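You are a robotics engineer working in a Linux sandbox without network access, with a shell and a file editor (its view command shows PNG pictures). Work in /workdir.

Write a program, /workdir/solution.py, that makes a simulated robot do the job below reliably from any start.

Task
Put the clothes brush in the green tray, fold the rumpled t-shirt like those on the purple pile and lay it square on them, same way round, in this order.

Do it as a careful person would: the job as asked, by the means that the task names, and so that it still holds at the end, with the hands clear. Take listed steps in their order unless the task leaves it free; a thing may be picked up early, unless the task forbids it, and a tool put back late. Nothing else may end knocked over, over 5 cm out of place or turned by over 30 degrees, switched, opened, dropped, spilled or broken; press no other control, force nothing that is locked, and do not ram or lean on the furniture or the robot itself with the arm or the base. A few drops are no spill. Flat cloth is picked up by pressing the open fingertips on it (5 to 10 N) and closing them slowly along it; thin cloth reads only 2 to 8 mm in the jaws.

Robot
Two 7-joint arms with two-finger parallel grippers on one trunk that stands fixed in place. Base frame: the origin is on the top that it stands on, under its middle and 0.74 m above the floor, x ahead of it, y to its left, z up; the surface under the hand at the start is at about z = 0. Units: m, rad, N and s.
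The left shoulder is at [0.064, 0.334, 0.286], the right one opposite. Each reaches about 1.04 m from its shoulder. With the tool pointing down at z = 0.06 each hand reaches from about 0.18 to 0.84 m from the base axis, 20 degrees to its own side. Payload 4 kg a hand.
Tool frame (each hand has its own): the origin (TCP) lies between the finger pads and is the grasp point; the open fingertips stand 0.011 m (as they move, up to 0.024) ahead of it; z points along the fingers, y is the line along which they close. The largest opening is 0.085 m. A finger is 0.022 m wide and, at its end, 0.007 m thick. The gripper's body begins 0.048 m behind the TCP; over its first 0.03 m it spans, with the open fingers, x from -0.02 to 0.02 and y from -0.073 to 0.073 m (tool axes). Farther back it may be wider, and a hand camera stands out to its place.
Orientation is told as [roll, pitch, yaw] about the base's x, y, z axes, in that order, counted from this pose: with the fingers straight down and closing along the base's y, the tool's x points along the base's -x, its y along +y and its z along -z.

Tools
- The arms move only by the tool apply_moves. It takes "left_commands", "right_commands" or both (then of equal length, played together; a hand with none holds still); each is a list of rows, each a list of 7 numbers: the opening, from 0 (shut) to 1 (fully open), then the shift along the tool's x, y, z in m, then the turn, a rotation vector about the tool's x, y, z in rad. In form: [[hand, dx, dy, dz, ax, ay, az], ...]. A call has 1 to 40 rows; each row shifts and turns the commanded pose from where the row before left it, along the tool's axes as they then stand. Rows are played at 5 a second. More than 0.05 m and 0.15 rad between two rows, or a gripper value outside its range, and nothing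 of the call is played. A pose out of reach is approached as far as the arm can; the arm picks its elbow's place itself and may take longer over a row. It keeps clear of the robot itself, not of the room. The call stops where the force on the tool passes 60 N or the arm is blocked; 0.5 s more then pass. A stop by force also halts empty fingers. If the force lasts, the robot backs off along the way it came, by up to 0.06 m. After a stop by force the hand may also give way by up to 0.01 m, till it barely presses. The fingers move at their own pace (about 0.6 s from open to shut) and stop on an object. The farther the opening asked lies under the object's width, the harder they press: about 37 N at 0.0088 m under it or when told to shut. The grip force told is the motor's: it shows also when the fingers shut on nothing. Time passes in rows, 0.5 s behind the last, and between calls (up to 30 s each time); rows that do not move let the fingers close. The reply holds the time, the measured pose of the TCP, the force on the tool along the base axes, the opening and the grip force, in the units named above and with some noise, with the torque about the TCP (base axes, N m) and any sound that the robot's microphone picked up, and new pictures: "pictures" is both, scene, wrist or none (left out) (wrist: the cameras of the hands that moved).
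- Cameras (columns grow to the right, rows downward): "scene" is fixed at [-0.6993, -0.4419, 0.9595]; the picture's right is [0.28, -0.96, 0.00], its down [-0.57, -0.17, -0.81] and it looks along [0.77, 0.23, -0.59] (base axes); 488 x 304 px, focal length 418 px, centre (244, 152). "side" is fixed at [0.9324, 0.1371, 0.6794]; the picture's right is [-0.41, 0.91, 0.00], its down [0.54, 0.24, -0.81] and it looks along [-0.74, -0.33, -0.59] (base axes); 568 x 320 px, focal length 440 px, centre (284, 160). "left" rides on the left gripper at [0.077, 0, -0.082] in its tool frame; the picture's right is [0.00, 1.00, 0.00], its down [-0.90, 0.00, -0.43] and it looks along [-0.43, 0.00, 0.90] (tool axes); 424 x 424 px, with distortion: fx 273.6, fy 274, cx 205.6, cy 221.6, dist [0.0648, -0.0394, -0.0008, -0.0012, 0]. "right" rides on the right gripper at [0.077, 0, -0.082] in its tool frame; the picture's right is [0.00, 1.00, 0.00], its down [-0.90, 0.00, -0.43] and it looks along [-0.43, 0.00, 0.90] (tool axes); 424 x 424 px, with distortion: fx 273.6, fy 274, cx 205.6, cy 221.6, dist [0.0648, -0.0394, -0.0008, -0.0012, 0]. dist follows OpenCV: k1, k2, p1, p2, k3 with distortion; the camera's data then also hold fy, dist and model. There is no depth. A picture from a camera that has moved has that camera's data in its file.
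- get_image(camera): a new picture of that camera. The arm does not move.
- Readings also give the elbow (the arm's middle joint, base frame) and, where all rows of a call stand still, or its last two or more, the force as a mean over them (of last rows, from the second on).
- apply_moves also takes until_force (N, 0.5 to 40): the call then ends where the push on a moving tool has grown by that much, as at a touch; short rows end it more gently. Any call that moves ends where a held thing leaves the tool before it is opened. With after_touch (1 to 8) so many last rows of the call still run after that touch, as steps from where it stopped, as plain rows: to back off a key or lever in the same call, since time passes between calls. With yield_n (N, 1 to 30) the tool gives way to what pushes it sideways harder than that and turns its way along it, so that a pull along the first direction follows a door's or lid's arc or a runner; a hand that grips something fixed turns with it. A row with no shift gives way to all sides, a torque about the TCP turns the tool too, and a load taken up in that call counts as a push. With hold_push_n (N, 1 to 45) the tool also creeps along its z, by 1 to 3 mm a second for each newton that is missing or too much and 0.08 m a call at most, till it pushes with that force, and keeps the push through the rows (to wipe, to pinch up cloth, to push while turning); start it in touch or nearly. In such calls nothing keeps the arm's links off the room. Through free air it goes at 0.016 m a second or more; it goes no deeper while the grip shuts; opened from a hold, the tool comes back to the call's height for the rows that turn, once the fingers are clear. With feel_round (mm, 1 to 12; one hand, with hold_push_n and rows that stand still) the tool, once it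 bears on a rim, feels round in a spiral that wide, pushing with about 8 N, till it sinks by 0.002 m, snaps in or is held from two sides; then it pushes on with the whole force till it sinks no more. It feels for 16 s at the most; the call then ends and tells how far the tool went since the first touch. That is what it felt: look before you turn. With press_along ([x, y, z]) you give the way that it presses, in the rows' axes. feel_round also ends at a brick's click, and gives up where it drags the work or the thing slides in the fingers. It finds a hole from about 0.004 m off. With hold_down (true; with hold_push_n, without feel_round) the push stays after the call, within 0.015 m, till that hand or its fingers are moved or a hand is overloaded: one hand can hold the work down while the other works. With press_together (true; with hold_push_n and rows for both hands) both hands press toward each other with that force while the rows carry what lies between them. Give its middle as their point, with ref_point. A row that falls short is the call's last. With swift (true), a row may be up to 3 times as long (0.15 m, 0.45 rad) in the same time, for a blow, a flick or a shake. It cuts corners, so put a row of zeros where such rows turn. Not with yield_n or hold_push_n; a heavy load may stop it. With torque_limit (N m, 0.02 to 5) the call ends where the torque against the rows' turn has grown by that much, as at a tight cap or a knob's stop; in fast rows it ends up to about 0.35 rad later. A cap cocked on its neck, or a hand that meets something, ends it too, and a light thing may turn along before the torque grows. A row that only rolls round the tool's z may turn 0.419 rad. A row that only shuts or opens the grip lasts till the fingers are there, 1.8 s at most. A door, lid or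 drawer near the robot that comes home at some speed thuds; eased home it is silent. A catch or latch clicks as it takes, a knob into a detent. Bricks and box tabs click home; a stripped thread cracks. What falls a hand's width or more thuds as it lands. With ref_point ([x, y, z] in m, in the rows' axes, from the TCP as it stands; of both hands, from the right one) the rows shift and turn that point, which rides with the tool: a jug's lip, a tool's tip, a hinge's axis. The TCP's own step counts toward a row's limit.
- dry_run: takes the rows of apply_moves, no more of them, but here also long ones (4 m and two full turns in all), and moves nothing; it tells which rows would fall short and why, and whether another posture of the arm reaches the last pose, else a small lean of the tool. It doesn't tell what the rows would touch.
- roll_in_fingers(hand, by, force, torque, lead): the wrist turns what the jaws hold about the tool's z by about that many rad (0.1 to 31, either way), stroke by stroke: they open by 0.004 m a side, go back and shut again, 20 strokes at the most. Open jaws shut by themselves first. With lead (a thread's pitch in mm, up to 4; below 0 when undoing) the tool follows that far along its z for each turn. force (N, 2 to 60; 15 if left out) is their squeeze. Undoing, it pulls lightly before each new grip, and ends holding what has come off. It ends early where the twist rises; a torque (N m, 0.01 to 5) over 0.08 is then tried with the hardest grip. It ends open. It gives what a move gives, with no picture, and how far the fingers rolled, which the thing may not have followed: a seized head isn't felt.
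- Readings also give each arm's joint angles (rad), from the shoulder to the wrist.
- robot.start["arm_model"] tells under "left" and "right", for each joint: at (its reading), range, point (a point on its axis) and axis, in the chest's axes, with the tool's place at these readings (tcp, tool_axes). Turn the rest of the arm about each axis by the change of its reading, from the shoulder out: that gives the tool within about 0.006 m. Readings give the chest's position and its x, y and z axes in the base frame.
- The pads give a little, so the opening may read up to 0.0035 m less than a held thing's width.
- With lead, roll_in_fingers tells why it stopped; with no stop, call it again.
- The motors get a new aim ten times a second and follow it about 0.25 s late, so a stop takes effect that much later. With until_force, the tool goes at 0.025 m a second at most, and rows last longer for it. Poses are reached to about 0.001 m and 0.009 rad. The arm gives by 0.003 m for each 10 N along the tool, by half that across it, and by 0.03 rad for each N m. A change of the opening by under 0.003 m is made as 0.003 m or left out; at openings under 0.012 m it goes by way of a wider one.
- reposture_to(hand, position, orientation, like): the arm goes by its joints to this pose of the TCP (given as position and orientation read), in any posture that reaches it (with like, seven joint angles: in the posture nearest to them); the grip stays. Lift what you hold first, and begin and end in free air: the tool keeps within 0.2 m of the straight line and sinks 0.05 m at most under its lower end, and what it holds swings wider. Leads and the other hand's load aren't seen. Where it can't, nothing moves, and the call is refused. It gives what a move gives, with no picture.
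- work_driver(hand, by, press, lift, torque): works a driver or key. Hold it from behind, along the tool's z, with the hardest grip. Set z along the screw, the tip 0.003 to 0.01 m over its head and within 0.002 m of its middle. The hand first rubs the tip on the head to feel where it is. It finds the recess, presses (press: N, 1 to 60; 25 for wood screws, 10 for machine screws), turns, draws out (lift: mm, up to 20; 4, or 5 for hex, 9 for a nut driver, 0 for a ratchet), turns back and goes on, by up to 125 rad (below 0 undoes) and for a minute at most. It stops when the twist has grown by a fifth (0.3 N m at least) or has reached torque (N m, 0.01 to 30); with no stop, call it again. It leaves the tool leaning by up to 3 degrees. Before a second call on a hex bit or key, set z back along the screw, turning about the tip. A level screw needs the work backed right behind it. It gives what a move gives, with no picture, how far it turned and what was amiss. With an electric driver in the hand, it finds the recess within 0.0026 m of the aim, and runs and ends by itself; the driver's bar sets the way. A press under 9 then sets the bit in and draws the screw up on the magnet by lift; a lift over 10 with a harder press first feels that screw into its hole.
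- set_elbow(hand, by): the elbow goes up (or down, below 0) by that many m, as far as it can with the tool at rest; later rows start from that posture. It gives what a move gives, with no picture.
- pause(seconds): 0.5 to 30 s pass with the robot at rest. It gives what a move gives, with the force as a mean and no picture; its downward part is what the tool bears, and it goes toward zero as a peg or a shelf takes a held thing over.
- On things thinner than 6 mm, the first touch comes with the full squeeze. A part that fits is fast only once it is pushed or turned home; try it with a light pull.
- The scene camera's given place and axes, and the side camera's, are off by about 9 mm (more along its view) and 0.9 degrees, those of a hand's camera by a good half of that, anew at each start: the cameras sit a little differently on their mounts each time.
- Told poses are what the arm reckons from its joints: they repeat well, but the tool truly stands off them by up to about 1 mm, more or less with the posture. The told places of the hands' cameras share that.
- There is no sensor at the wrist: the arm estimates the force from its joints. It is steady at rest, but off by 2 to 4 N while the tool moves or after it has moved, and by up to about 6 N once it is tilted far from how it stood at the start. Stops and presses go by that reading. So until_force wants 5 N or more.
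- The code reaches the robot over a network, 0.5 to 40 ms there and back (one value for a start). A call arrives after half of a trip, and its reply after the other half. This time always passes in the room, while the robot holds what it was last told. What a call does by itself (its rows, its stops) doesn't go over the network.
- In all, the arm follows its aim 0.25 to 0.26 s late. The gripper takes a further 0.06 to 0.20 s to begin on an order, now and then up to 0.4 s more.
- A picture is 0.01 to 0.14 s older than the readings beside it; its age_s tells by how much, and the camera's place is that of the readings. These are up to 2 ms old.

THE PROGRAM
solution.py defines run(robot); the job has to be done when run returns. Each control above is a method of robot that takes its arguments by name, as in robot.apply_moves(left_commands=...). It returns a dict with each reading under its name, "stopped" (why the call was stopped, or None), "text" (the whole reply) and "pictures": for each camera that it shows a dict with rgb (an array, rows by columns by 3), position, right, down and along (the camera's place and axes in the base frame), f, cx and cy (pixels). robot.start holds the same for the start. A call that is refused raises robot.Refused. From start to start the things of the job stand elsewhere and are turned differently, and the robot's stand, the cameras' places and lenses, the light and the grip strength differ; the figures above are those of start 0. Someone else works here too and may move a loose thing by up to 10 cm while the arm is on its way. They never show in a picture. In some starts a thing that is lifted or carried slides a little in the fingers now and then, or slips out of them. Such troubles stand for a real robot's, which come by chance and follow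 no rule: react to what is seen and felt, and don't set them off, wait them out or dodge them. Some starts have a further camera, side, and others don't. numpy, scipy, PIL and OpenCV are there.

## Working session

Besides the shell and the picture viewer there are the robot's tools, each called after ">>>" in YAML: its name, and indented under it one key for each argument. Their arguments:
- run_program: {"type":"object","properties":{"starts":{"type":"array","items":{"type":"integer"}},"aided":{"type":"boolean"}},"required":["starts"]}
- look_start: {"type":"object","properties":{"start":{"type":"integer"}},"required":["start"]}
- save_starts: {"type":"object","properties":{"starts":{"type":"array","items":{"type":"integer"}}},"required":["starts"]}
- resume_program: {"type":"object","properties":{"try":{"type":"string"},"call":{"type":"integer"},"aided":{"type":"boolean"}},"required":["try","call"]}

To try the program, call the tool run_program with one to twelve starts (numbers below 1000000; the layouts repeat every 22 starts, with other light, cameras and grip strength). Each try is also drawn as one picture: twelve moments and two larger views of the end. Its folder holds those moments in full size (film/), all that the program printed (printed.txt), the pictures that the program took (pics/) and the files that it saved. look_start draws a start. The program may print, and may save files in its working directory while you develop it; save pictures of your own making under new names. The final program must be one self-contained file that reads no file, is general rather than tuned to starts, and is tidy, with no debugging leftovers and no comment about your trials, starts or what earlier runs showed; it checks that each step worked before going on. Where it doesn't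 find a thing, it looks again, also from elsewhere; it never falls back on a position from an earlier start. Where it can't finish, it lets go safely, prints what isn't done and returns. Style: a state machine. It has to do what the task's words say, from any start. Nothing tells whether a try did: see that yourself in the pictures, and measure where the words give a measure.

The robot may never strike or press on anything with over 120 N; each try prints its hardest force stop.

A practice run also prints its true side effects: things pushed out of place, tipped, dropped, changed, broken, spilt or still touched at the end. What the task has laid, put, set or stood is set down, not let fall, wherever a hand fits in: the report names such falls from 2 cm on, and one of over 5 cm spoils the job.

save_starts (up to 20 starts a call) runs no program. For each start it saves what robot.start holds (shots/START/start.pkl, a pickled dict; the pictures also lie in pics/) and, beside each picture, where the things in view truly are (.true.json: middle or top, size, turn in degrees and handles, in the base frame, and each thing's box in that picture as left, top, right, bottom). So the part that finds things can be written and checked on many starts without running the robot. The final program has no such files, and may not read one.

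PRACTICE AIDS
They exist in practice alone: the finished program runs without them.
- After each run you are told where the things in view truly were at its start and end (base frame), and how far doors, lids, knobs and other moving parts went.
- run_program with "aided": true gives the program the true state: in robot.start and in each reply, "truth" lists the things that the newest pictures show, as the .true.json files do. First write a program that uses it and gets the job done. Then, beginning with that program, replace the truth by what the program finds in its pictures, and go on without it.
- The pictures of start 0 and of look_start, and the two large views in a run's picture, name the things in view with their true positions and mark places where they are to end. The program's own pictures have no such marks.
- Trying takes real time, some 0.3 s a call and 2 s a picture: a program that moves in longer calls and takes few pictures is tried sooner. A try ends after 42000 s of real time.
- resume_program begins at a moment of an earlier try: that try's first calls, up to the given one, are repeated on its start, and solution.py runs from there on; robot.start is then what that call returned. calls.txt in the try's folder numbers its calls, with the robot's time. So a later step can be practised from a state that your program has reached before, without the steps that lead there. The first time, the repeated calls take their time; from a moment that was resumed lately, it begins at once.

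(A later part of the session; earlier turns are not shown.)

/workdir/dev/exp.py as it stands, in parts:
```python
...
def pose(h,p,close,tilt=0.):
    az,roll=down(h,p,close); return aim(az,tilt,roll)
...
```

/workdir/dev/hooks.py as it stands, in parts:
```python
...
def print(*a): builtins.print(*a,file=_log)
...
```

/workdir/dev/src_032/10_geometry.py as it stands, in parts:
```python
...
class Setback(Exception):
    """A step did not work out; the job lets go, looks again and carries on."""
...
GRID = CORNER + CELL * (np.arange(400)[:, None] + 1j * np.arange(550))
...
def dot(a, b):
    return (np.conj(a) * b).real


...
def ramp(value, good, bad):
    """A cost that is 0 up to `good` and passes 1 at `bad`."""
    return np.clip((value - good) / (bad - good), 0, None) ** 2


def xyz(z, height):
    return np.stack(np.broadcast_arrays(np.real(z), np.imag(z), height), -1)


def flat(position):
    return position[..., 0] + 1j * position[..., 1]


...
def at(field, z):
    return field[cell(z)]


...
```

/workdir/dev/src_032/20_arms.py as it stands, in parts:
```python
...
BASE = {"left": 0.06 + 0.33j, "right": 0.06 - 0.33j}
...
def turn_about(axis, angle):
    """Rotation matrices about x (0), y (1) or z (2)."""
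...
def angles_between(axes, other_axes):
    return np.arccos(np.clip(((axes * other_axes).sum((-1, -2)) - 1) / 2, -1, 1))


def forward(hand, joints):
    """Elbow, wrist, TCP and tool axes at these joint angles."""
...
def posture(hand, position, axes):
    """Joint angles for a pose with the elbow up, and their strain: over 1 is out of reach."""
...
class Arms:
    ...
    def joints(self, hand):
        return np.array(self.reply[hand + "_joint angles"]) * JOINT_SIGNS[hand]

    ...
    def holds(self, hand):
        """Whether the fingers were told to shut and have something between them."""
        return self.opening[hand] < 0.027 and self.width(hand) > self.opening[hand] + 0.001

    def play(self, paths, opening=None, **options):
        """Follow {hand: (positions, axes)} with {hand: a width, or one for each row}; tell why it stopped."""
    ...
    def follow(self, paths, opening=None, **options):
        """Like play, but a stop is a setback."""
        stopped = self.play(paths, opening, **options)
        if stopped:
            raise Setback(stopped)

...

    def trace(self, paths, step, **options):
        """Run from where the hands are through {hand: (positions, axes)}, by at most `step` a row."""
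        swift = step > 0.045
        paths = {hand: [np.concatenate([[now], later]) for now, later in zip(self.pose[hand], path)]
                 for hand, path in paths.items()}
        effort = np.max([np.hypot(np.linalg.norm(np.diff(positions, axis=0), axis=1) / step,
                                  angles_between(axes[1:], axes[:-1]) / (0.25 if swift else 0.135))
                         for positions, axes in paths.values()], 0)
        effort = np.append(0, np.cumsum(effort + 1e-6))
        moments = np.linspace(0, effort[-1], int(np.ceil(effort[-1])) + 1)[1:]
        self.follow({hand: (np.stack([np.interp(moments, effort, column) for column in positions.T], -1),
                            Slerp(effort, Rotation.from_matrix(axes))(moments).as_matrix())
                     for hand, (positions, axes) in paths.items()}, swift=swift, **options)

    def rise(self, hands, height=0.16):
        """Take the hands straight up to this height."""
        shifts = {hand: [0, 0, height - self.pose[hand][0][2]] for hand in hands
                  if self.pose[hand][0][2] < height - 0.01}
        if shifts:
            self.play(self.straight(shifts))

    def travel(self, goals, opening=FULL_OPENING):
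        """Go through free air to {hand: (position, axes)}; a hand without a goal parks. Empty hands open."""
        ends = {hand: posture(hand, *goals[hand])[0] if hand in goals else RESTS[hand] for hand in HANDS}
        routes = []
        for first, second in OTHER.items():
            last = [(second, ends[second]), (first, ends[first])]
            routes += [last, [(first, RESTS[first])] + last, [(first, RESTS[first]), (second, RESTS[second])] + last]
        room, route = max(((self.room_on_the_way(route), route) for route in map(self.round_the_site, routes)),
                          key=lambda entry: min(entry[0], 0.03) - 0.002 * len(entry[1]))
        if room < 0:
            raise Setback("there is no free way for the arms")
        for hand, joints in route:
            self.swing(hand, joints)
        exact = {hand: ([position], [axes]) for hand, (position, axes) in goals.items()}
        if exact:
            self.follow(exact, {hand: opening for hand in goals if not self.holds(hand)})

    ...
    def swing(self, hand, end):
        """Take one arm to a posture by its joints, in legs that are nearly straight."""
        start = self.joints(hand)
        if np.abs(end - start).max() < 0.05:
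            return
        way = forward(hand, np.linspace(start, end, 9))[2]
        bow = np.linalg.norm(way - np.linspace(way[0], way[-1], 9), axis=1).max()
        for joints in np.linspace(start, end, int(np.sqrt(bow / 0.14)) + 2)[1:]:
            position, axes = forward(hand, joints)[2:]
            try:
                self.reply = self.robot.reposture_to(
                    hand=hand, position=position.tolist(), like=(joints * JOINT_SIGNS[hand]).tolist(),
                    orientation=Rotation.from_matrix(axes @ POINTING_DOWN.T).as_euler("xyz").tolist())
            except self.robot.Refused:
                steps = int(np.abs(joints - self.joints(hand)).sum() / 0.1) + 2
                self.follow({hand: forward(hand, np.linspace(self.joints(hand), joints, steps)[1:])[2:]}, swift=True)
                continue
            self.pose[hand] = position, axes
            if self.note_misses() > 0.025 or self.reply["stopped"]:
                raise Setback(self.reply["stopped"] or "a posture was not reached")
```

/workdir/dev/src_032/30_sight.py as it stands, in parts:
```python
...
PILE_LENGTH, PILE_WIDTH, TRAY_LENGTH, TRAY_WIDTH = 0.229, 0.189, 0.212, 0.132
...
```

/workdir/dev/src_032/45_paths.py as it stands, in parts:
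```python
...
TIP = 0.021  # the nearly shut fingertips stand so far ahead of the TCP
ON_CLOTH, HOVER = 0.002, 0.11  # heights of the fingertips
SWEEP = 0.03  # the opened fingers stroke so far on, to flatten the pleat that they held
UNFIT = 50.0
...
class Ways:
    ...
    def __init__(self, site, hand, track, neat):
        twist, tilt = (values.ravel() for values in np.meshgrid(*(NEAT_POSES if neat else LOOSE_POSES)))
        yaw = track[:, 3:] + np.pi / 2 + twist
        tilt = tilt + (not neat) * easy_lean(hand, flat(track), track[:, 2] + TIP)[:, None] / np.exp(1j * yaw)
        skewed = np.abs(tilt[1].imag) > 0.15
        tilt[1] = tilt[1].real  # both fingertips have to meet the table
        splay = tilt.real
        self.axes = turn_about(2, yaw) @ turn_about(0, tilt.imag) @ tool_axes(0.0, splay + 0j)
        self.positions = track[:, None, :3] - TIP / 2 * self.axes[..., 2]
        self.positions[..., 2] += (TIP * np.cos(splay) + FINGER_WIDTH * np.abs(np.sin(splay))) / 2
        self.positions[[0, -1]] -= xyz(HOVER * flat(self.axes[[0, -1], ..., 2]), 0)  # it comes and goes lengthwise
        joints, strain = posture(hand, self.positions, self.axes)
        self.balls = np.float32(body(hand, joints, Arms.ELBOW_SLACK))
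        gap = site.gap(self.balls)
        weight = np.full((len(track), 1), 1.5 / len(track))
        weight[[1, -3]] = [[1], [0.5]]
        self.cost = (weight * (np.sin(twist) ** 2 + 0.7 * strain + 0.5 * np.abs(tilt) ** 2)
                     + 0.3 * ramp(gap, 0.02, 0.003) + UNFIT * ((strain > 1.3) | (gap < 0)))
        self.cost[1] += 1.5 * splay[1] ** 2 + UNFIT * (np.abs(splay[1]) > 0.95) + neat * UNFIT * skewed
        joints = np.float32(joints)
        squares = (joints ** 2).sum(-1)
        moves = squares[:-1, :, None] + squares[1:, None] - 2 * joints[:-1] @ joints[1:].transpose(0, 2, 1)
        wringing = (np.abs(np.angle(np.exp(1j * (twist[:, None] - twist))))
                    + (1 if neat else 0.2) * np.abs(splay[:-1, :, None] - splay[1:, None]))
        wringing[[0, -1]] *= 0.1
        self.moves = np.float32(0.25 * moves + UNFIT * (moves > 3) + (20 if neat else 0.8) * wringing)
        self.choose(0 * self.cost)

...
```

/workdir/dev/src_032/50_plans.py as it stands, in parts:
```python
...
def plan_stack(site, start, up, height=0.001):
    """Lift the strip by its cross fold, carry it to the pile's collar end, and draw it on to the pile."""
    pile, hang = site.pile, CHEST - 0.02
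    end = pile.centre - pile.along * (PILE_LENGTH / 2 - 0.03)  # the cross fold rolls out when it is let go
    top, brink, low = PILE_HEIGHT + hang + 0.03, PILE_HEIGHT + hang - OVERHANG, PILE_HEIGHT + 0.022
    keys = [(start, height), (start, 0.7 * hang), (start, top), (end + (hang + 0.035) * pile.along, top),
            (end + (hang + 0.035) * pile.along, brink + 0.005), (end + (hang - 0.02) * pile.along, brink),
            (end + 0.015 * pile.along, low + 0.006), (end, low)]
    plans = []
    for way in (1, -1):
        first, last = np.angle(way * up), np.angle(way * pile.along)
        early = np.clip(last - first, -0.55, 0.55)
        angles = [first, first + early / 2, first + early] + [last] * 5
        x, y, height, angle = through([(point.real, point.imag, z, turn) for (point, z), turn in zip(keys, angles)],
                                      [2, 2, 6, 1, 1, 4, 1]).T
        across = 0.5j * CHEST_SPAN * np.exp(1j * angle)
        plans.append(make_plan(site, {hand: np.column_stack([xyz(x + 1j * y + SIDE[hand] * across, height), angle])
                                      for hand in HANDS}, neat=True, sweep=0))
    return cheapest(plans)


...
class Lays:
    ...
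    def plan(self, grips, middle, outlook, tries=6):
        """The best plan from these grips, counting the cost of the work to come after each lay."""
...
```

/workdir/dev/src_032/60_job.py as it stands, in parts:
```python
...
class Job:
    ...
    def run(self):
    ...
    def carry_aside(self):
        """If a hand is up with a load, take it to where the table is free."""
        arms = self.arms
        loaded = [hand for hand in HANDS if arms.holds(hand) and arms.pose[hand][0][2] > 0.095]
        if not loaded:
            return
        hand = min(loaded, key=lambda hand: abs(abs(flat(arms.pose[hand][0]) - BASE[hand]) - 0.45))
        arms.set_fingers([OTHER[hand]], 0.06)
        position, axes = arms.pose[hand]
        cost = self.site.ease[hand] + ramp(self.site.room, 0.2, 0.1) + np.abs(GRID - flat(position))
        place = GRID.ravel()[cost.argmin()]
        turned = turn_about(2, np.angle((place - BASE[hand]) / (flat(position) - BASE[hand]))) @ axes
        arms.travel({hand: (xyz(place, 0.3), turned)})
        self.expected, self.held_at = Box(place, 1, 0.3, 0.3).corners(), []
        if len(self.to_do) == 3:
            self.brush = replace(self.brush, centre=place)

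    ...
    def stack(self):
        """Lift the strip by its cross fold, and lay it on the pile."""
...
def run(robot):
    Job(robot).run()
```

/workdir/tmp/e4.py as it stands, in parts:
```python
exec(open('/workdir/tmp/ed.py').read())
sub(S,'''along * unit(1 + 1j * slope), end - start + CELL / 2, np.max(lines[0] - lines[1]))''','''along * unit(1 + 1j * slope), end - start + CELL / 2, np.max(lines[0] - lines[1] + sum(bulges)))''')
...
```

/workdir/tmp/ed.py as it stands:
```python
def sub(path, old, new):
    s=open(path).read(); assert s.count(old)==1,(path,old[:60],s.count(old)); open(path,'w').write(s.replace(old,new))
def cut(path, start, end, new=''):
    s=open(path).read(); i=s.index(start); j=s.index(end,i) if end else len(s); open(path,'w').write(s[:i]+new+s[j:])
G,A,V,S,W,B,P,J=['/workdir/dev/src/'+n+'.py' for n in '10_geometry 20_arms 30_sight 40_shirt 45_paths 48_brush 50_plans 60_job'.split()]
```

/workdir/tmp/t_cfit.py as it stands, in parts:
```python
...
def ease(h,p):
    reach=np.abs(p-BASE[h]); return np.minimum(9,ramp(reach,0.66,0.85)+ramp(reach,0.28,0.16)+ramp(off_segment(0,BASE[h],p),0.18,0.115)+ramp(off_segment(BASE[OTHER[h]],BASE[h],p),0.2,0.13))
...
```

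```bash
cd /workdir && grep -h -E "^[a-z_]+: |letting|stay where" runs/03[12]_start*/log.txt | cut -c1-140 | sort | uniq -c | sort -rn; grep -h -E "      !" runs/03[12]_start*/log.txt | sed -E 's/[-0-9.]+/N/g' | cut -c1-200 | sort | uniq -c | sort -rn | head -20; cat dev/mockall.sh; wc dev/*.py
```

```text
     21 take_brush: the brush has been moved
      2 spread: the cloth is not in the fingers
      2 spread: stopped in row 3 (right hand): the held thing left the tool; the commanded pose is now the measured one
      2 spread: stopped in row 3 (left hand): the held thing left the tool; the commanded pose is now the measured one
      2 open_strip: the cloth is not in the fingers
      1 spread: stopped in row 9 (left hand): the held thing left the tool; the commanded pose is now the measured one
      1 spread: stopped in row 10 (left hand): the held thing left the tool; the commanded pose is now the measured one
      1 place_brush: stopped (right hand): the held thing left the tool; the commanded pose is now the measured one
      1 letting go: a pose was out of reach
      1 letting go: a move was refused (row 1 steps farther than a row can; nothing moved)
      1 fold_first: a pose was out of reach
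      1 draw_out: stopped in row 6 (right hand): the held thing left the tool; the commanded pose is now the measured one
      1 draw_out: stopped in row 3 (right hand): the held thing left the tool; the commanded pose is now the measured one
      3       ! left hand out of reach, approached as far as the arm can: row N (row N: joint N at its end (N is at the shoulder); short by N m and N rad)
      1       ! right hand out of reach, approached as far as the arm can: row N (row N: joint N at its end (N is at the shoulder); short by N m and N rad)
      1       ! reposture refused right [N N N] it found no way there; nothing moved
#!/bin/bash
printf '%s\n' "$@" | xargs -P2 -n1 env OMP_NUM_THREADS=1 OPENBLAS_NUM_THREADS=1 python3 /workdir/dev/mock.py 2>&1 | cut -c1-400
    13     52    695 dev/after.py
    52    218   3005 dev/base.py
    63    197   3403 dev/exp.py
     8     32    460 dev/ff.py
   129    505   8961 dev/hooks.py
    87    199   4533 dev/kin.py
    96    448   9106 dev/mock.py
    29    106   2198 dev/mock0.py
    17     54    876 dev/mont.py
    13     46    611 dev/pick.py
    18     65   1210 dev/rect.py
     5     37    406 dev/rr.py
    14     53    929 dev/seq.py
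  1971  11059  99142 dev/sol_021.py
    26     94   1593 dev/v10.py
    25     79   1416 dev/v11.py
   106    345   8093 dev/v12.py
   110    358   9401 dev/v13.py
     1      1     19 dev/v14.py
     3      7     85 dev/v15.py
     1      1     19 dev/v16.py
     8     24    319 dev/vdbg.py
   109    356   9282 dev/x2.py
    51    166   4379 dev/x3.py
    46    317   3386 dev/x4.py
    10     25    478 dev/x5.py
    15     42    978 dev/x6.py
    37    129   3134 dev/x7.py
    12     35    879 dev/x8.py
     2     14    145 dev/x9.py
   104    343   7949 dev/x_fold.py
    21     78   1940 dev/xbase.py
     7     21    316 dev/xm.py
    24     74   2239 dev/xr.py
  3233  15580 191585 total
```

```bash
cd /workdir && sed -n 600,626p runs/032_start166/log.txt | cut -c1-230; sed -n 130,146p runs/032_start166/log.txt | cut -c1-230; cat dev/mock.py
```

```text
   t1128.5 r7 repost l [0.275 -0.177 0.553] dq 0.03 
   t1129.8 +1.3 r1 n1 l [0.275 -0.177 0.552] F[-1 2 -0] w85.2 dq[0.0 -0.0 0.0]  
shirt area 0.1353 box 0.425 x 0.416 print 0.0051 views 1 (0.330,-0.429)
== fold_first t 1129.8
  plan left (0.189,-0.286) -> (0.674,-0.219) lean 0.26 max 0.83 end 0.47 cost 8.11
  plan right (0.501,-0.435) -> (0.431,-0.470) lean 0.26 max 0.65 end 0.33 cost 8.11
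picture 24 fold_first 8.1
   t1136.2 r4 repost l [0.227 -0.278 0.135] dq 0.02 
   t1139.7 r2 repost r [0.474 -0.422 0.135] dq 0.01 
   t1141.0 +1.3 r1 n1 l [0.227 -0.278 0.135] F[-1 1 1] w39.6 dq[0.0 -0.0 0.0] r [0.474 -0.422 0.135] F[-0 1 2] w40.8 dq[0.0 -0.0 0.0]  
   t1142.2 +1.2 r4 n3 l [0.192 -0.287 0.055] F[-1 0 -1] w39.6 dq[-0.0 0.1 -0.0] r [0.499 -0.434 0.054] F[-1 -1 0] w40.4 dq[0.0 -0.0 0.1]  
   t1143.3 +1.1 r17 n3 l [0.192 -0.288 0.026] F[0 2 3] w40.0 dq[-0.0 0.0 -0.0] r [0.500 -0.434 0.027] F[-1 -1 6] w40.8 dq[0.0 -0.1 0.3]  
   t1150.7 +7.4 r149 n5 l [0.192 -0.288 0.028] F[1 1 0] w4.0 dq[-0.0 0.0 -0.0] r [0.499 -0.435 0.029] F[-2 -0 6] w6.8 dq[0.0 -0.1 0.3]  
   t1155.4 +4.7 r73 n40 l [0.237 -0.127 0.412] F[-0 1 -1] w3.2 dq[0.1 -0.2 0.1] r [0.391 -0.434 0.411] F[-0 -2 -0] w4.4 dq[-0.1 0.0 0.0] miss 334 
      ! left hand out of reach, approached as far as the arm can: row 21 (row 21: joint 6 at its end (1 is at the shoulder); short by 0.003 m and 0.052 rad)
fold_first: a pose was out of reach
   t1156.5 +1.1 r17 n1 r [0.391 -0.435 0.412] F[0 -1 1] w60.0 dq[-0.1 0.0 0.0]  
   t1160.0 r53 repost r [0.223 -0.582 0.460] dq 0.02 
   t1161.9 r29 repost l [0.283 -0.244 0.265] dq 0.16 
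letting go: a move was refused (row 1 steps farther than a row can; nothing moved)
   t1163.5 +1.6 r22 n5 l [0.283 -0.244 0.140] F[1 -1 -1] w3.2 dq[0.1 -0.2 0.2]  
   t1168.0 +4.5 r70 n3 until l [0.283 -0.245 0.053] F[-1 1 2] w3.2 dq[0.1 -0.2 0.2] miss 26 stopped in row 3 (left hand): the force on the tool changed by as much as was asked
   t1169.1 +1.1 r16 n1 l [0.283 -0.245 0.052] F[1 0 1] w59.6 dq[0.1 -0.2 0.2] r [0.223 -0.582 0.460] F[-0 -2 -0] w60.0 dq[-0.0 0.0 0.0]  
   t1171.1 +2.0 r18 n4 l [0.284 -0.244 0.198] F[-0 0 1] w59.6 dq[0.1 -0.2 0.2]  
== inspect t 1171.1
   t1174.1 r2 repost l [0.307 -0.100 0.552] dq 0.05 
   t1176.0 +1.9 r1 n1 l [0.307 -0.100 0.553] F[-2 1 -2] w85.2 dq[0.0 -0.0 0.0]  
   t251.3 +1.1 r14 n3 l [0.432 -0.199 0.026] F[-2 1 4] w40.4 dq[-0.0 0.0 -0.0] r [0.256 -0.362 0.027] F[-0 -1 6] w40.8 dq[0.0 -0.1 0.1]  
   t258.6 +7.3 r185 n5 l [0.433 -0.200 0.028] F[0 2 4] w6.4 dq[-0.0 0.0 -0.0] r [0.256 -0.362 0.029] F[-0 -2 4] w8.0 dq[0.0 -0.1 0.1]  
   t259.9 +1.3 r30 n7 swift l [0.434 -0.222 0.173] F[0 1 0] w4.0 dq[-0.0 0.1 -0.1] r [0.271 -0.373 0.173] F[0 0 -0] w0.0 dq[-0.1 0.1 -0.0] miss 287 stopped in row 3 (right hand): the held thing left the tool
spread: stopped in row 3 (right hand): the held thing left the tool; the commanded pose is now the measured one
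   t261.0 +1.1 r17 n1 r [0.271 -0.373 0.173] F[0 0 -0] w60.4 dq[-0.1 0.1 -0.0]  
   t264.2 r58 repost l [0.572 0.329 0.383] dq 0.01 
   t267.5 r64 repost l [0.222 0.582 0.460] dq 0.03 
   t270.6 r46 repost r [0.222 -0.582 0.461] dq 0.02 
   t273.8 r57 repost l [0.600 0.308 0.462] dq 0.03 
   t277.0 r67 repost l [0.398 -0.269 0.290] dq 0.06 
   t278.2 +1.2 r20 n1 l [0.399 -0.270 0.289] F[-1 0 1] w3.6 dq[0.0 -0.1 0.1] miss 25 
      ! left hand out of reach, approached as far as the arm can: row 1 (row 1: joint 4 at its end (1 is at the shoulder); short by 0.024 m and 0.0 rad)
   t280.0 +1.8 r38 n5 l [0.400 -0.270 0.140] F[1 1 2] w3.6 dq[0.0 -0.1 0.1]  
   t285.0 +5.0 r139 n3 until l [0.400 -0.271 0.044] F[-1 2 5] w3.6 dq[0.0 -0.1 0.1] miss 17 stopped in row 3 (left hand): the force on the tool changed by as much as was asked
   t286.3 +1.3 r40 n1 l [0.399 -0.270 0.042] F[-2 2 1] w59.6 dq[0.0 -0.1 0.1] r [0.222 -0.582 0.460] F[0 0 -0] w60.4 dq[-0.0 0.0 0.0]  
   t287.6 +1.3 r30 n4 l [0.399 -0.270 0.198] F[-1 -0 0] w59.6 dq[0.0 -0.1 0.1]  
== inspect t 287.6
# geometric stand-in for robot and cloth: checks logic, row limits, reach and clearances
import sys,os,pickle,json,copy,glob,builtins,traceback
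s=int(sys.argv[1]); d=f'/workdir/tmp/m_start{s}'; os.makedirs(d,exist_ok=True); os.chdir(d)
for f in glob.glob('*'): os.remove(f)
sys.path.insert(0,'/workdir'); import importlib.util
spec=importlib.util.spec_from_file_location('sol','/workdir/solution.py'); sol=importlib.util.module_from_spec(spec); sys.modules['sol']=sol; spec.loader.exec_module(sol); globals().update({k:v for k,v in vars(sol).items() if not k.startswith('__')})
rng=np.random.default_rng(s); L=s%22; SLIP=float(os.environ.get('SLIP',0))
S=pickle.load(open('/workdir/tmp/sites_plain.pkl','rb'))[L]
class Mock:
    class Refused(Exception): pass
    def __init__(m):
        m.start=pickle.load(open(f'/workdir/shots/{L}/start.pkl','rb')); m.st={k:v for k,v in m.start.items() if k!='pictures'}; m.st['text']=''
        m.p={h:np.array(m.st[h+'_position']) for h in HANDS}; m.R={h:Rotation.from_euler('xyz',m.st[h+'_orientation']).as_matrix()@POINTING_DOWN for h in HANDS}
        m.pile=Box(*S['pile'],0.229,0.189); m.tray=Box(*S['tray'],0.21,0.13); m.brush=Box(*S['brush'],0.15,0.042); m.bz=0.096; m.bh=None
        m.own=GRID[(OFF_SHIRT<0)&(np.abs(GRID.real)<0.228)]; m.pos=S['heap']+0.12*unit(m.own-MIDDLE)*np.abs(np.sin(m.own.real*17+m.own.imag*11))*(0.8+0.2*np.cos(3*np.angle(m.own-MIDDLE))); m.face=-np.ones(len(m.own)); m.layer=np.zeros(len(m.own)); m.z=0.004; m.folds=0
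        m.held={}; m.path={}; m.sq={h:complex(*rng.normal(0,0.007,2)) for h in HANDS}; print('true squint',{h:np.round(v*1e3,1) for h,v in m.sq.items()})
        tex=cv2.GaussianBlur(rng.normal(size=GRID.shape),(0,0),2)*20; bg=np.where(S['surface'][...,None],[160,150,130],np.where(S['furniture'][...,None],[110,60,25],[140,105,65]))+tex[...,None]; m.bg=bg.clip(0,255).astype('u1')
        m.print=at(EMBLEM.mask(),m.own)&((m.own.imag<0.268)|(rng.random(len(m.own))<0.35)); m.bad=0
    def apply_moves(m,swift=False,until_force=None,**kw):
        hs=[h for h in HANDS if h+'_commands' in kw]; n=len(kw[hs[0]+'_commands']); assert 0<n<=40 and all(len(kw[h+'_commands'])==n for h in hs); m.st['stopped']=None
        for i in range(n):
            Q={}
            for h in hs:
                r=kw[h+'_commands'][i]; k=3 if swift else 1
                assert 0<=r[0]<=1 and np.linalg.norm(r[1:4])<=0.05*k and np.linalg.norm(r[4:])<=0.15*k,(h,i,r,swift)
                m.p[h]=m.p[h]+m.R[h]@r[1:4]; m.R[h]=m.R[h]@Rotation.from_rotvec(r[4:]).as_matrix()
                q,c=posture(h,m.p[h],m.R[h]); old=np.array(m.st[h+'_joint angles'])*JOINT_SIGNS[h]; q[6]+=2*np.pi*np.round((old[6]-q[6])/2/np.pi)
                if c>1.6 and m.st['t']>3 or abs(q[6])>3.05 or m.p[h][2]<0.017: print('BAD pose',h,np.round(m.p[h],3),np.round(q,2),c); m.bad+=1
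                m.st[h+'_joint angles']=q*JOINT_SIGNS[h]; m.grip(h,r[0]*0.085)
            g=gap_between(*[body(h,np.array(m.st[h+'_joint angles'])*JOINT_SIGNS[h]) for h in HANDS])
            if g<0.01: print('BAD gap',g); m.bad+=1
            if m.held and rng.random()<SLIP and all(m.p[h][2]>0.06 for h in m.held):
                h=list(m.held)[0]; del m.held[h]; m.st[h+'_grip_width']=0.; m.st['stopped']='slip'; m.folds=0; m.pos=flat(m.p[h])+0.1*unit(m.own-MIDDLE)*np.abs(np.sin(m.own.real*17+m.own.imag*11)); break
        for h in hs: m.st[h+'_position']=m.p[h].tolist(); m.st[h+'_orientation']=Rotation.from_matrix(m.R[h]@POINTING_DOWN.T).as_euler('xyz').tolist()
        if m.held and all(m.open[h] for h in m.held): m.drop()
        m.st['t']+=0.5+0.2*n; return dict(m.st)
    def reposture_to(m,hand,position,orientation,like):
        q=np.array(like)*JOINT_SIGNS[hand]; path=np.linspace(np.array(m.st[hand+'_joint angles'])*JOINT_SIGNS[hand],q,12)
        g=gap_between(body(hand,path),body(OTHER[hand],np.array(m.st[OTHER[hand]+'_joint angles'])*JOINT_SIGNS[OTHER[hand]])).min()
        if g<0.005 or abs(q[6])>3.05: print('BAD reposture',g,q); m.bad+=1
        m.p[hand]=np.array(position); m.R[hand]=Rotation.from_euler('xyz',orientation).as_matrix()@POINTING_DOWN
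        m.st.update({hand+'_position':position,hand+'_orientation':orientation,hand+'_joint angles':like,'stopped':None}); m.st['t']+=3; return dict(m.st)
    open={}
    def grip(m,h,w):
        p=m.p[h]; was=m.st[h+'_grip_width']; m.open[h]=w>0.02; p=p+0.01*m.R[h][:,2]*[1,1,0]; yaw=np.angle(flat(m.R[h][:,1]))
        if m.bh==h:
            m.brush=replace(m.brush,centre=flat(p),along=1j*np.exp(1j*yaw)); m.bz=p[2]+0.009
            if w>0.045: m.bh=None; m.bz=0.038
            else: w=0.0416
        elif w<0.04<was and abs(flat(p)-m.brush.centre)<0.02 and abs(p[2]-m.bz)<0.02: m.bh=h; w=0.0416
        if w<0.003:
            k=np.abs(m.pos-flat(p))<0.012
            if h not in m.held and p[2]<0.06+m.z and k.any() and was>0.003: m.held[h]=np.flatnonzero(k)[np.argmin(np.abs(m.pos[k]-flat(p)))]; m.path[h]=[]
            if h in m.held: w=0.005; m.path[h].append((flat(p),p[2],yaw))
        m.st[h+'_grip_width']=w
    def drop(m):
        P={h:np.array(m.path[h]) for h in m.held}; H_=dict(m.held); m.held={}; h=list(P)[0]; a=P[h]; top=a[:,1].real.max(); end=a[-1,0]
        if top<0.045: return
        far=a[np.abs(a[:,0]-end)>0.05]; back=unit(far[-1,0]-end) if len(far) else 1
        if len(P)==2: (l0,l1),(r0,r1)=[P[h][[0,-1],0] for h in HANDS]; own=m.own[list(H_.values())]
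        if len(P)==2 and (np.abs(np.abs(own.real)-0.082)<0.025).all() and abs(own[0].imag-own[1].imag)>0.3 or m.folds==2 and len(P)==2:
            E=unit(l1-r1); rel=(m.pos-(l0+r0)/2)*E/unit(l0-r0); k=dot(back,rel)<0
            rel[k]=mirror(rel[k],0,E); m.face[k]*=-1; m.layer[k]=2*m.layer.min()-1-m.layer[k]; m.folds+=1; m.pos=(l1+r1)/2+rel
            if m.folds==3: m.z=0.074; m.pos=m.pos-0.03*back
        elif len(P)==1:
            r=m.own-m.own[H_[h]]; m.pos=end+back*(np.abs(r)+1j*0.07*np.sin(4*np.angle(r))*np.minimum(np.abs(r)/0.2,1)*np.minimum((np.abs(r).max()-np.abs(r))/0.1+0.2,1)); m.face=np.sign(np.cos(4*np.angle(r))); m.layer=np.angle(r); m.folds=0; m.z=0.004
        else:
            l,r=m.own[H_['left']],m.own[H_['right']]; A,B=P['left'][-1,0],P['right'][-1,0]; w=(m.own-(l+r)/2)/unit(l-r); E=unit(A-B); sd=np.sign(cross(E,back))
            v=w.imag*np.sign(w.imag.mean()); v=np.where(v.min()>-0.06,v,np.abs(v))
            m.pos=(A+B)/2-0.015*back+E*w.real*np.clip(abs(A-B)/abs(l-r),0,1)+1j*E*sd*v; m.face=sd*np.where(v==w.imag,1,-1); m.layer=np.sign(w.imag); m.folds=0
    def get_image(m,camera):
        R=m.R[camera]; p=dict(m.start['pictures'][camera]); c,sn=np.cos(CAMERA_PITCH),np.sin(CAMERA_PITCH); p.update(position=m.p[camera]+R@CAMERA_IN_TOOL,right=R[:,1],down=R@[-c,0,-sn],along=R@[-sn,0,c])
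        e=m.sq[camera]; al=p['along']+e.real*p['right']-e.imag*p['down']; al/=np.linalg.norm(al); ri=np.cross(p['down'],al); ri/=np.linalg.norm(ri); v=View.__new__(View); v.picture=p; v.position=p['position']; v.axes=np.array([ri,np.cross(al,ri),al])
        K=np.array([[p['f'],0,p['cx']],[0,p['fy'],p['cy']],[0,0,1.]]); n=cv2.undistortPoints(np.stack(np.meshgrid(np.arange(424.),np.arange(424.)),-1).reshape(-1,1,2),K,np.array(p['dist']))[:,0]
        d=np.c_[n,np.ones(len(n))]@v.axes; z=(flat(v.position-d*v.position[2]/np.minimum(d[:,2:],-0.01))-CORNER)/CELL
        im=cv2.remap(m.bg,np.float32(z.imag).reshape(424,424),np.float32(z.real).reshape(424,424),cv2.INTER_LINEAR,borderValue=(140,105,65))
        def px(z,h): return np.int32(np.round(np.stack(v.pixels(xyz(z,h)),-1)*8))
        def vis(z,h): return (xyz(np.mean(z),h)-v.position)@v.axes[2]>0.08
        def prism(z,lo,hi,col):
            for h in np.linspace(lo,hi,6):
                if vis(z,h): cv2.fillPoly(im,[px(spaced(z,60),h)],col,cv2.LINE_AA,3)
        def cloth():
            r=274*0.0032/max(v.position[2]-m.z,0.1)*8; o=np.argsort(m.layer,kind='stable')
            for q,w in zip(px(m.pos[o],m.z).tolist(),(m.print&(m.face>0))[o]): cv2.circle(im,q,int(r),(160,145,135) if w else (75,22,60),-1,8,3)
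        prism(m.tray.corners(),0,0.025,(35,90,35))
        if m.z<0.05: cloth()
        prism(m.pile.centre+m.pile.along*PILE_OUTLINE,0,0.06,(75,22,60)); prism(Box(m.pile.centre-0.041*m.pile.along,m.pile.along,0.02,0.12).corners(),0.06,0.06,(160,145,135))
        if m.z>=0.05: cloth()
        prism(m.brush.corners(),m.bz-0.01,m.bz,(190,125,52))
        p['rgb']=(im+rng.normal(0,2,im.shape)).clip(0,255).astype('u1'); return {'pictures':{camera:p},'stopped':None}
m=Mock()
try: sol.run(m)
except Exception: builtins.print(traceback.format_exc()[-900:])
log=open('log.txt').read().split('\n'); ab={'draw_out':'D','open_strip':'O','spread':'S','fold_first':'F','fold_second':'G','take_off':'X','stack':'T'}
own=(m.pos-m.pile.centre)/m.pile.along; neck=own[np.abs(m.own-0.4j)<0.01].mean()
builtins.print(s,'t%.0f'%m.st['t'],'bad',m.bad,' '.join(ab.get(l.split()[2],l.split()[2][7:])+l.split()[3] for l in log if l.startswith('picture') and len(l.split())>3),'|',[l[:60] for l in log if ': ' in l and not l.startswith((' ','true'))][:4],log[-2][:20],'neck %.3f %.3f'%(neck.real,neck.imag))
```

```bash
cd /workdir && cat > tmp/e1.py <<'E'
exec(open('/workdir/tmp/ed.py').read())
sub(W,'''ON_CLOTH, HOVER = 0.002, 0.11  # heights of the fingertips
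''','''HINGE = 0.017  # hanging cloth bends so far beyond the middle of the pinch
ON_CLOTH, HOVER = 0.002, 0.11  # heights of the fingertips
''')
sub(W,'''        self.positions[[0, -1]] -= xyz(''','''        self.positions -= neat * xyz(HINGE * np.sin(tilt.imag) * 1j * np.exp(1j * yaw), 0)
        self.positions[[0, -1]] -= xyz(''')
sub(P,"(PILE_LENGTH / 2 - 0.03)  # the cross","(PILE_LENGTH / 2 - 0.028)  # the cross")
cut(A,'    def trace(self','    def rise(','''    def evened(self, paths, step, turn):
        """Rows from where the hands are through {hand: (positions, axes)}, with at most this step and turn."""
        paths = {hand: [np.concatenate([[now], later]) for now, later in zip(self.pose[hand], path)]
                 for hand, path in paths.items()}
        effort = np.max([np.hypot(np.linalg.norm(np.diff(positions, axis=0), axis=1) / step,
                                  angles_between(axes[1:], axes[:-1]) / turn) for positions, axes in paths.values()], 0)
        effort = np.append(0, np.cumsum(effort + 1e-6))
        moments = np.linspace(0, effort[-1], int(np.ceil(effort[-1])) + 1)[1:]
        return {hand: (np.stack([np.interp(moments, effort, column) for column in positions.T], -1),
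                       Slerp(effort, Rotation.from_matrix(axes))(moments).as_matrix())
                for hand, (positions, axes) in paths.items()}

    def trace(self, paths, step=0.045, opening=None):
        """Run through {hand: (positions, axes)}. A row that falls a little short ends its call, but not the run."""
        swift = step > 0.045
        for _ in range(8):
            rows = self.evened(paths, step, 0.25 if swift else 0.135)
            stopped = self.play(rows, opening, swift=swift)
            if not stopped:
                return
            apart = sum(np.linalg.norm(positions - self.pose[hand][0], axis=1)
                        + 0.05 * angles_between(axes, self.pose[hand][1]) for hand, (positions, axes) in rows.items())
            done = apart.argmin() + 1
            if self.reply["stopped"] or apart.min() > 0.035 or done == len(apart):
                break
            paths = {hand: (positions[done:], axes[done:]) for hand, (positions, axes) in rows.items()}
        raise Setback(stopped)

''')
sub(A,"            self.follow(exact, {hand: opening for hand in goals if not self.holds(hand)})","            self.trace(exact, opening={hand: opening for hand in goals if not self.holds(hand)})")
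sub(A,"self.follow({hand: forward(hand, np.linspace(self.joints(hand), joints, steps)[1:])[2:]}, swift=True)","self.trace({hand: forward(hand, np.linspace(self.joints(hand), joints, steps)[1:])[2:]}, 0.06)")
sub(J,'''        position, axes = arms.pose[hand]
        cost = self.site.ease[hand] + ramp(self.site.room, 0.2, 0.1) + np.abs(GRID - flat(position))
        place = GRID.ravel()[cost.argmin()]
        turned = turn_about(2, np.angle((place - BASE[hand]) / (flat(position) - BASE[hand]))) @ axes
        arms.travel({hand: (xyz(place, 0.3), turned)})
''','''        (position, axes), places = arms.pose[hand], GRID[::4, ::4][self.site.room[::4, ::4] > 0]
        turned = turn_about(2, np.angle((places - BASE[hand]) / (flat(position) - BASE[hand]))) @ axes
        best = np.argmin(at(self.site.ease[hand] + ramp(self.site.room, 0.2, 0.1), places) + np.abs(places - flat(position))
                         + posture(hand, xyz(places, 0.3), turned)[1])
        place = places[best]
        arms.travel({hand: (xyz(place, 0.3), turned[best])})
''')
E
cat tmp/ed.py; python3 tmp/e1.py && cat >> tmp/t_st.py <<'E'
    print('      tips',[round(1e3*float(dot(pile.along,flat(P[-3]+0.0275*A[-3][:,2])-pile.centre)),1) for P,A in plan.paths.values()])
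E
python3 tmp/t_st.py | grep -E "rot|tips"
```

```text
def sub(path, old, new):
    s=open(path).read(); assert s.count(old)==1,(path,old[:60],s.count(old)); open(path,'w').write(s.replace(old,new))
def cut(path, start, end, new=''):
    s=open(path).read(); i=s.index(start); j=s.index(end,i) if end else len(s); open(path,'w').write(s[:i]+new+s[j:])
G,A,V,S,W,B,P,J=['/workdir/dev/src/'+n+'.py' for n in '10_geometry 20_arms 30_sight 40_shirt 45_paths 48_brush 50_plans 60_job'.split()]
155 rot 6.5 cost 2.35 turn 42
      tips [-86.2, -86.2]
156 rot -2 cost 3.78 turn -142
      tips [-87.4, -86.5]
158 rot 0 cost 4.39 turn -106
      tips [-86.4, -86.5]
161 rot -6 cost 2.59 turn -21
      tips [-87.2, -86.8]
162 rot -5 cost 3.67 turn -73
      tips [-86.5, -87.2]
163 rot 0 cost 4.71 turn -93
      tips [-86.5, -87.5]
164 rot 7 cost 3.58 turn 36
      tips [-84.0, -86.5]
165 rot -7 cost 2.79 turn -39
      tips [-85.2, -86.5]
175 rot -4 cost 3.36 turn -73
      tips [-86.5, -87.2]
```

```bash
cd /workdir && cat dev/seq.py; ls runs | sed 's/_.*//' | sort | uniq -c | tail -12; for r in 029 030 031 032; do python3 dev/seq.py $r | cut -c1-330; done
```

```text
import sys,glob,re
ab={'draw_out':'D','open_strip':'O','spread':'S','fold_first':'F','fold_second':'G','take_off':'X','stack':'T','end':'E','adjust':'A'}
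for d in sorted(glob.glob(f'/workdir/runs/{sys.argv[1]}_start*')):
    out=[]; sb=[]
    for l in open(d+'/log.txt'):
        w=l.split()
        if l.startswith('picture'): out.append(ab.get(w[2],w[2].replace('spread_',''))+(w[3] if len(w)>3 else ''))
        elif l.startswith('  fit'): out.append('(%s)'%w[2].split('.')[0])
        elif l.startswith('  squared'): out.append('{%.0fx%.0f r%s}'%(1e3*float(w[1]),1e3*float(w[3]),w[5]))
        elif re.match(r'[a-zA-Z_ ]+: ',l) and not l.startswith((' ','Not')):
            if l[:70].strip() not in sb: sb.append(l[:70].strip())
            out.append('!%d'%sb.index(l[:70].strip()))
    s=' '.join(out); s=re.sub(r'\(\d+\) \((\d+)\) ',r'[\1]',s); s=re.sub(r'\((\d+)\) ',r'(\1)',s)
    print(d.split('start')[1],s[:420],sb)
     12 021
      1 022
      1 023
      1 024
      1 025
      1 026
      1 027
      1 028
      1 029
     12 030
     12 031
     12 032
81 0.9 0.3 {423x152 r12} []
110 [32]D0.7 [29]O2.6 [5]hehe7.4 [8]hehe8.5 [4]hehe8.4 [15]shsh9.8 [14]shsh10.2 [18]D0.5 [29]O1.2 [7]shsh9.8 [11]hehe4.7 [11]hehe5.9 (14)F3.6 G0.4 {428x196 r19} bad !0 [12]D0.5 [25]O1.4 [4]slhe9.7 !1 [28]D1.0 [34]D0.5 [28]D1.7 [27]D0.5 [19]O1.3 [11]slsl8.4 ['Spreading the shirt again: the side folds are off', 'spread: stopped in
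111 [35]D0.9 [27]O1.9 [4]hehe10.1 [11]hehe12.5 [13]shsh12.3 [14]slhe13.1 [16]D0.9 [27]D0.6 [29]O1.6 [6]hehe10.7 [10]hehe12.5 [9]hesl11.9 !0 [14]shsh11.0 [14]hehe12.6 [11]hehe7.9 [9]hehe7.9 [16]D0.7 [27]O1.6 [14]D0.8 [20]O1.6 [5]slhe10.7 !1 [35]D0.7 [29]D0.6 ['spread: a pose was out of reach', 'spread: stopped in row 18 (left han
112 [31]D0.9 [28]O2.7 [10]hesl17.0 [7]hehe13.7 [10]shsh15.1 [8]hehe16.6 (14)F8.7 G0.3 {410x193 r6} bad !0 [11]D1.2 [26]O2.3 [7]slsl16.4 [6]hehe17.9 (13)F8.7 G0.3 {417x186 r7} T3.2 ['Spreading the shirt again: the side folds are off']
114 [31]D0.8 [30]D1.4 [27]O1.4 [11]slhe11.3 [13]slsl11.2 [5]hehe9.7 (14)F4.7 G0.2 {430x187 r6} T3.6 []
115 [32]D0.9 [18]O3.0 [8]hesl21.7 [6]shsh15.2 [15]D0.9 [14]D1.0 [20]O3.3 [12]D0.9 [32]D1.0 [36]D1.1 [26]O4.4 [6]shsh17.3 [10]hehe16.8 (14)F6.8 G0.9 {427x184 r8} T2.9 []
116 [31]D0.9 [24]D1.4 [22]O2.9 [5]hesl23.0 [8]hehe21.7 [17]D0.9 [24]O3.6 [7]slhe25.1 [5]shsh22.5 [13]hehe19.0 (11)hehe16.2 [10]hehe17.4 [14]slhe27.1 (13)hehe16.9 (12)F19.6 !0 [6]hesl23.8 (7)F5.8 G0.8 {427x195 r7} bad !1 [12]D0.8 [28]O3.0 [19]D1.1 [15]hesl24.0 [16]D0.8 ['fold_first: a pose was out of reach', 'Spreading the shirt 
117 [31]D1.0 [18]O2.1 [8]hehe12.5 (13)F4.8 bad !0 [6]slhe13.2 (5)F4.6 G0.3 {426x181 r5} T1.9 ['Spreading the shirt again: the first side fold is off']
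118 [32]D1.1 [26]D0.9 [21]D1.0 [23]O4.1 [7]hehe17.2 [16]D0.8 [22]O4.1 [8]D0.9 [29]D1.0 [12]D0.9 [27]D1.0 [20]D2.5 [26]O4.0 [5]D1.1 [25]O4.3 [3]D1.0 [25]D2.2 [24]O4.2 [12]slsl16.2 [8]hehe16.0 (13)F6.5 bad !0 [4]slhe15.1 (5)F6.4 ['Spreading the shirt again: the first side fold is off']
119 [34]D1.0 [23]D1.2 [14]slhe14.3 !0 [38]D1.0 [29]D0.8 [25]O4.3 [9]shsh13.1 [13]hehe9.7 (12)F4.7 bad !1 [5]slhe14.6 !0 [37]D0.9 [19]D0.9 [26]O3.8 [9]slsl16.4 [7]hehe14.0 (5)F4.6 bad !1 (31)(7) ['spread: the cloth is not in the fingers', 'Spreading the shirt again: the first side fold is off']
120 [30]D0.7 [30]O1.6 [8]slsl10.8 [7]hehe9.4 [10]hehe11.3 (16)F4.1 bad !0 [9]D0.7 [24]O1.4 [5]shsh11.5 [8]hehe10.9 (13)F4.2 bad !0 [8]hehe14.7 [10]hehe18.2 [15]D0.5 [28]D0.6 [20]O1.8 [7]D0.9 [24]O1.1 [33]D0.5 [28]D0.6 [21]O1.8 [12]hesl12.2 !1 [29]D0.5 ['Spreading the shirt again: the first side fold is off', 'spread: stopped in 
121 [32]D0.9 [28]O1.9 [5]slsl17.6 [6]hehe18.6 (11)shsh16.5 (15)F5.6 G0.6 {424x186 r9} T2.8 []
122 [32]D1.0 [29]O3.1 [5]slsl22.3 [6]slsl24.7 [6]hehe24.4 [9]D2.6 [23]O3.9 [4]slhe27.6 [6]shsh23.2 (15)hehe20.1 [18]D3.1 [23]O3.6 [10]slsl22.5 [5]slsl24.8 [6]hehe25.5 (14)hehe23.2 [14]shsh21.4 [16]D0.8 [28]O3.7 [9]D1.1 [28]D0.9 [25]O3.6 [25]D1.0 []
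123 [31]D1.0 [20]O1.4 [9]hehe9.7 [14]hehe7.2 !0 [37]D0.9 [25]O1.4 [5]hesl10.1 [8]hesl11.4 [11]slsl13.1 [5]hehe9.2 (9)hehe10.0 F5.5 G0.2 {433x182 r13} T2.7 X0.9 [27]D0.8 [15]D0.7 [16]O1.4 !1 [38]D1.0 [18]O1.5 [5]hesl9.7 [9]hesl9.1 [6]hesl9.3 [8]shsh13.3 [16]D0.7 [25]O1.4 [6]slsl8.7 ['spread: stopped in row 9 (left hand): the held
124 [32]D1.0 [25]D1.0 [22]D0.9 [30]D1.0 [27]D0.9 [27]O4.9 [10]hehe12.5 F7.7 G0.4 {430x184 r8} T2.4 []
125 [31]D0.9 [24]O0.8 [6]slhe8.8 [4]shsh8.3 F3.6 bad !0 [6]slhe9.1 F3.6 bad !0 [6]hehe6.4 F5.1 G0.4 {426x201 r7} bad !1 [12]D0.7 [22]O0.8 [14]D0.7 [28]O0.9 [13]D0.7 [26]O0.8 [6]shsh8.6 F3.2 G0.2 {435x180 r7} T3.2 ['Spreading the shirt again: the first side fold is off', 'Spreading the shirt again: the side folds are off']
126 [32]D0.7 [30]D0.6 [24]O1.4 [4]shsh8.2 [11]hehe6.0 F3.8 G0.3 {427x173 r7} T3.1 []
127 [32]D0.9 [12]D0.9 [14]slsl13.1 [7]shsh12.6 [10]hehe12.2 F6.7 G0.8 {427x193 r4} T3.3 []
128 [31]D0.8 [34]O1.6 [8]hehe9.0 (12)hehe9.3 [10]hehe9.3 !0 [26]D0.6 [20]O2.1 [4]slsl9.9 [8]hehe11.3 F3.1 G0.4 {433x177 r8} T1.9 ['spread: stopped in row 3 (left hand): the held thing left the tool; th']
129 [30]D0.8 [33]O1.5 [8]slsl11.3 [6]hehe12.1 [6]hehe10.1 [9]hehe11.2 [12]shsh12.1 [11]hesl17.0 F4.1 bad !0 [5]hehe12.2 F6.2 bad !0 F4.4 bad !0 [5]hehe12.6 F6.1 bad !0 [8]slhe14.9 [7]hehe14.3 [9]shsh12.1 [14]hehe9.6 F5.7 G0.8 {428x180 r8} T1.6 ['Spreading the shirt again: the first side fold is off']
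130 [31]D0.7 [29]D0.9 [28]O2.8 [5]slhe10.4 [6]shsh10.7 F7.9 G0.3 {420x189 r8} T5.7 []
131 !0 !0 !0 !0 !0 !0 !0 !0 !0 !0 !0 !0 !0 !0 !0 !0 !0 !0 !0 !0 !0 ['take_brush: the brush has been moved']
132 !0 [31]D0.6 [27]O1.8 [6]hehe8.2 [11]hehe8.1 [10]hehe8.6 F2.9 G0.6 {426x183 r25} bad !1 [15]D0.5 [22]D0.5 [30]D0.6 [24]D0.6 [26]O1.8 [5]shsh8.1 [10]hehe8.4 F2.9 G0.5 {434x180 r5} T2.0 ['place_brush: stopped (right hand): the held thing left the tool; the c', 'Spreading the shirt again: the side folds are off']
138 [32]D0.9 [29]D0.7 [30]D0.8 [25]D0.8 [27]D0.7 [25]O2.5 [12]hehe26.3 [11]slhe25.6 [11]slhe22.7 F7.0 bad !0 [5]slhe24.2 F7.0 bad !0 F6.1 bad !0 [4]hesl22.2 [11]slsl24.3 [7]hehe19.6 F7.6 G0.7 {427x173 r6} T2.1 ['Spreading the shirt again: the first side fold is off']
144 [32]D0.9 [32]O2.4 [8]hehe22.7 (11)hehe20.4 F7.3 bad !0 [6]hesl21.3 F5.6 bad !0 F16.3 G0.3 {434x182 r56} bad !1 [17]D0.8 [23]O3.0 [8]slsl22.8 [7]slsl21.9 [9]slsl24.7 [9]hehe25.7 F7.0 bad !0 F13.8 G0.3 {435x182 r44} bad !1 [17]D1.1 [30]D0.7 [20]O2.2 [6]hesl23.9 [11]slsl33.2 [7]slsl23.9 [9]slsl24.8 [10]hehe25.1 [11]hesl34.6 ['S
155 [35]D0.9 [27]O1.6 [5]hehe14.3 [14]D0.7 [26]D0.7 [25]O1.4 [3]slsl13.6 [6]slsl15.6 [7]hehe17.0 (13)shsh13.0 [9]hehe13.2 [10]hehe15.7 !0 [32]D0.8 [24]D0.7 [29]D0.6 [26]D0.5 [22]O1.4 [10]hesl17.5 (10)hehe13.5 [9]shsh15.1 (11)hehe11.9 [8]shsh13.3 [12]hehe13.1 [11]hehe14.4 F5.6 G1.0 {428x163 r5/-4} T2.5 ['spread: the cloth is not 
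156 [32]D0.7 [27]D0.5 [27]O1.4 [23]D1.2 [24]O1.4 [3]shsh16.5 [9]hehe16.9 [10]slhe17.7 F6.5 G1.1 {428x169 r7/-7} T3.8 []
158 [31]D0.7 [20]O1.2 [9]shsh10.8 [11]hehe8.3 [16]D0.6 [28]D0.9 [20]O1.5 [4]slsl11.2 [4]hehe11.2 [12]hehe16.9 (22)shsh11.7 [14]hehe10.3 F4.8 G0.3 {437x160 r4/-3} T4.5 []
159 [32]D0.9 [18]O3.3 [6]hehe18.0 [12]shsh15.6 [17]D0.8 [22]O3.9 [7]slsl18.1 [5]hehe16.6 (8)shsh16.3 [12]hehe19.1 [13]hesl16.8 [9]hehe12.5 [16]D0.9 [24]D1.0 [28]D0.9 [21]O3.2 !0 [37]D0.9 !1 [32]D0.7 [31]D0.9 [27]O3.6 [13]shsh15.6 [15]hehe18.4 [13]hehe21.1 !2 [32]D0.8 [29]D0.9 [24]D0.8 [22]O3.7 [7]shsh16.8 F5.5 G0.7 {425x159 r6/-
160 [32]D0.9 [26]D1.0 [29]O2.3 [23]D0.9 [13]slsl23.3 [12]hesl22.5 [17]D0.6 [24]O2.2 [32]D0.8 [27]O2.2 [4]hesl20.6 [9]hesl22.1 [12]slsl25.5 [4]hehe19.8 (13)hehe21.4 F10.2 bad !0 [3]hesl20.2 [8]hehe21.9 [17]D1.1 [26]D0.7 [24]O2.5 [14]hesl22.9 (13)hesl23.6 [8]slsl26.5 [3]slsl21.8 [4]hehe21.6 (11)shsh19.4 (14)shsh21.7 (18)shsh22.8 F
161 [32]D0.9 [29]D0.7 [29]D0.6 [28]D0.7 [26]O1.6 [2]shsh13.7 [10]hesl10.7 F5.4 G0.7 {430x162 r4/-3} T3.1 []
162 [32]D1.2 [25]D0.8 [31]D0.9 [25]O4.8 [5]hehe16.2 [14]shsh13.3 [11]hehe11.2 F9.6 G0.5 {427x165 r4/-15} T3.8 []
163 [35]D0.9 [25]D0.9 [25]D0.9 [28]O3.2 [9]hesl15.2 [13]shsh13.4 [13]hehe17.2 [13]D0.8 [24]D0.9 [29]D0.9 [23]D0.9 [26]O3.2 [10]shsh14.3 [12]hehe9.7 [12]hehe11.3 F5.2 G0.5 {414x168 r12/-4} T4.7 []
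164 [32]D0.6 [34]O2.4 [5]slsl14.2 [4]hehe13.5 (11)hehe11.7 !0 [39]D0.4 [27]D0.6 [30]D0.6 [37]D0.5 [26]D0.5 [22]D0.5 [19]O2.3 [7]slsl15.2 [3]slsl14.8 [4]hehe15.3 F7.0 G0.7 {430x161 r3/-6} T4.0 ['spread: the cloth is not in the fingers']
165 [32]D0.9 [27]O1.6 [16]D0.7 [25]O2.6 [6]slsl15.5 [4]hehe17.8 [6]shsh16.5 (10)shsh17.0 [11]hehe17.2 F6.9 G0.5 {430x169 r6/-8} T2.9 []
166 [32]D0.9 [30]D0.7 [22]O2.2 [3]shsh20.9 !0 [27]D0.9 !1 [28]D0.9 [26]D0.8 [29]D0.7 [31]D0.8 [26]D0.6 [21]O2.8 [7]slsl21.2 [5]hehe21.6 (9)hehe20.3 !2 [24]D1.2 [22]O2.6 [5]hesl24.2 [12]hesl22.8 [11]slsl33.3 [8]hehe24.4 (13)shsh20.9 [11]hesl23.8 (7)hehe20.4 F8.1 !3 !4 [39]D1.0 [29]D0.7 [12]slsl20.8 [5]slsl22.5 [4]hehe22.9 (10)shs
175 [32]D1.0 [32]O1.1 [7]slhe11.7 [6]shsh11.0 [6]hehe8.8 F4.4 G0.3 {425x158 r3/-7} T3.5 []
```

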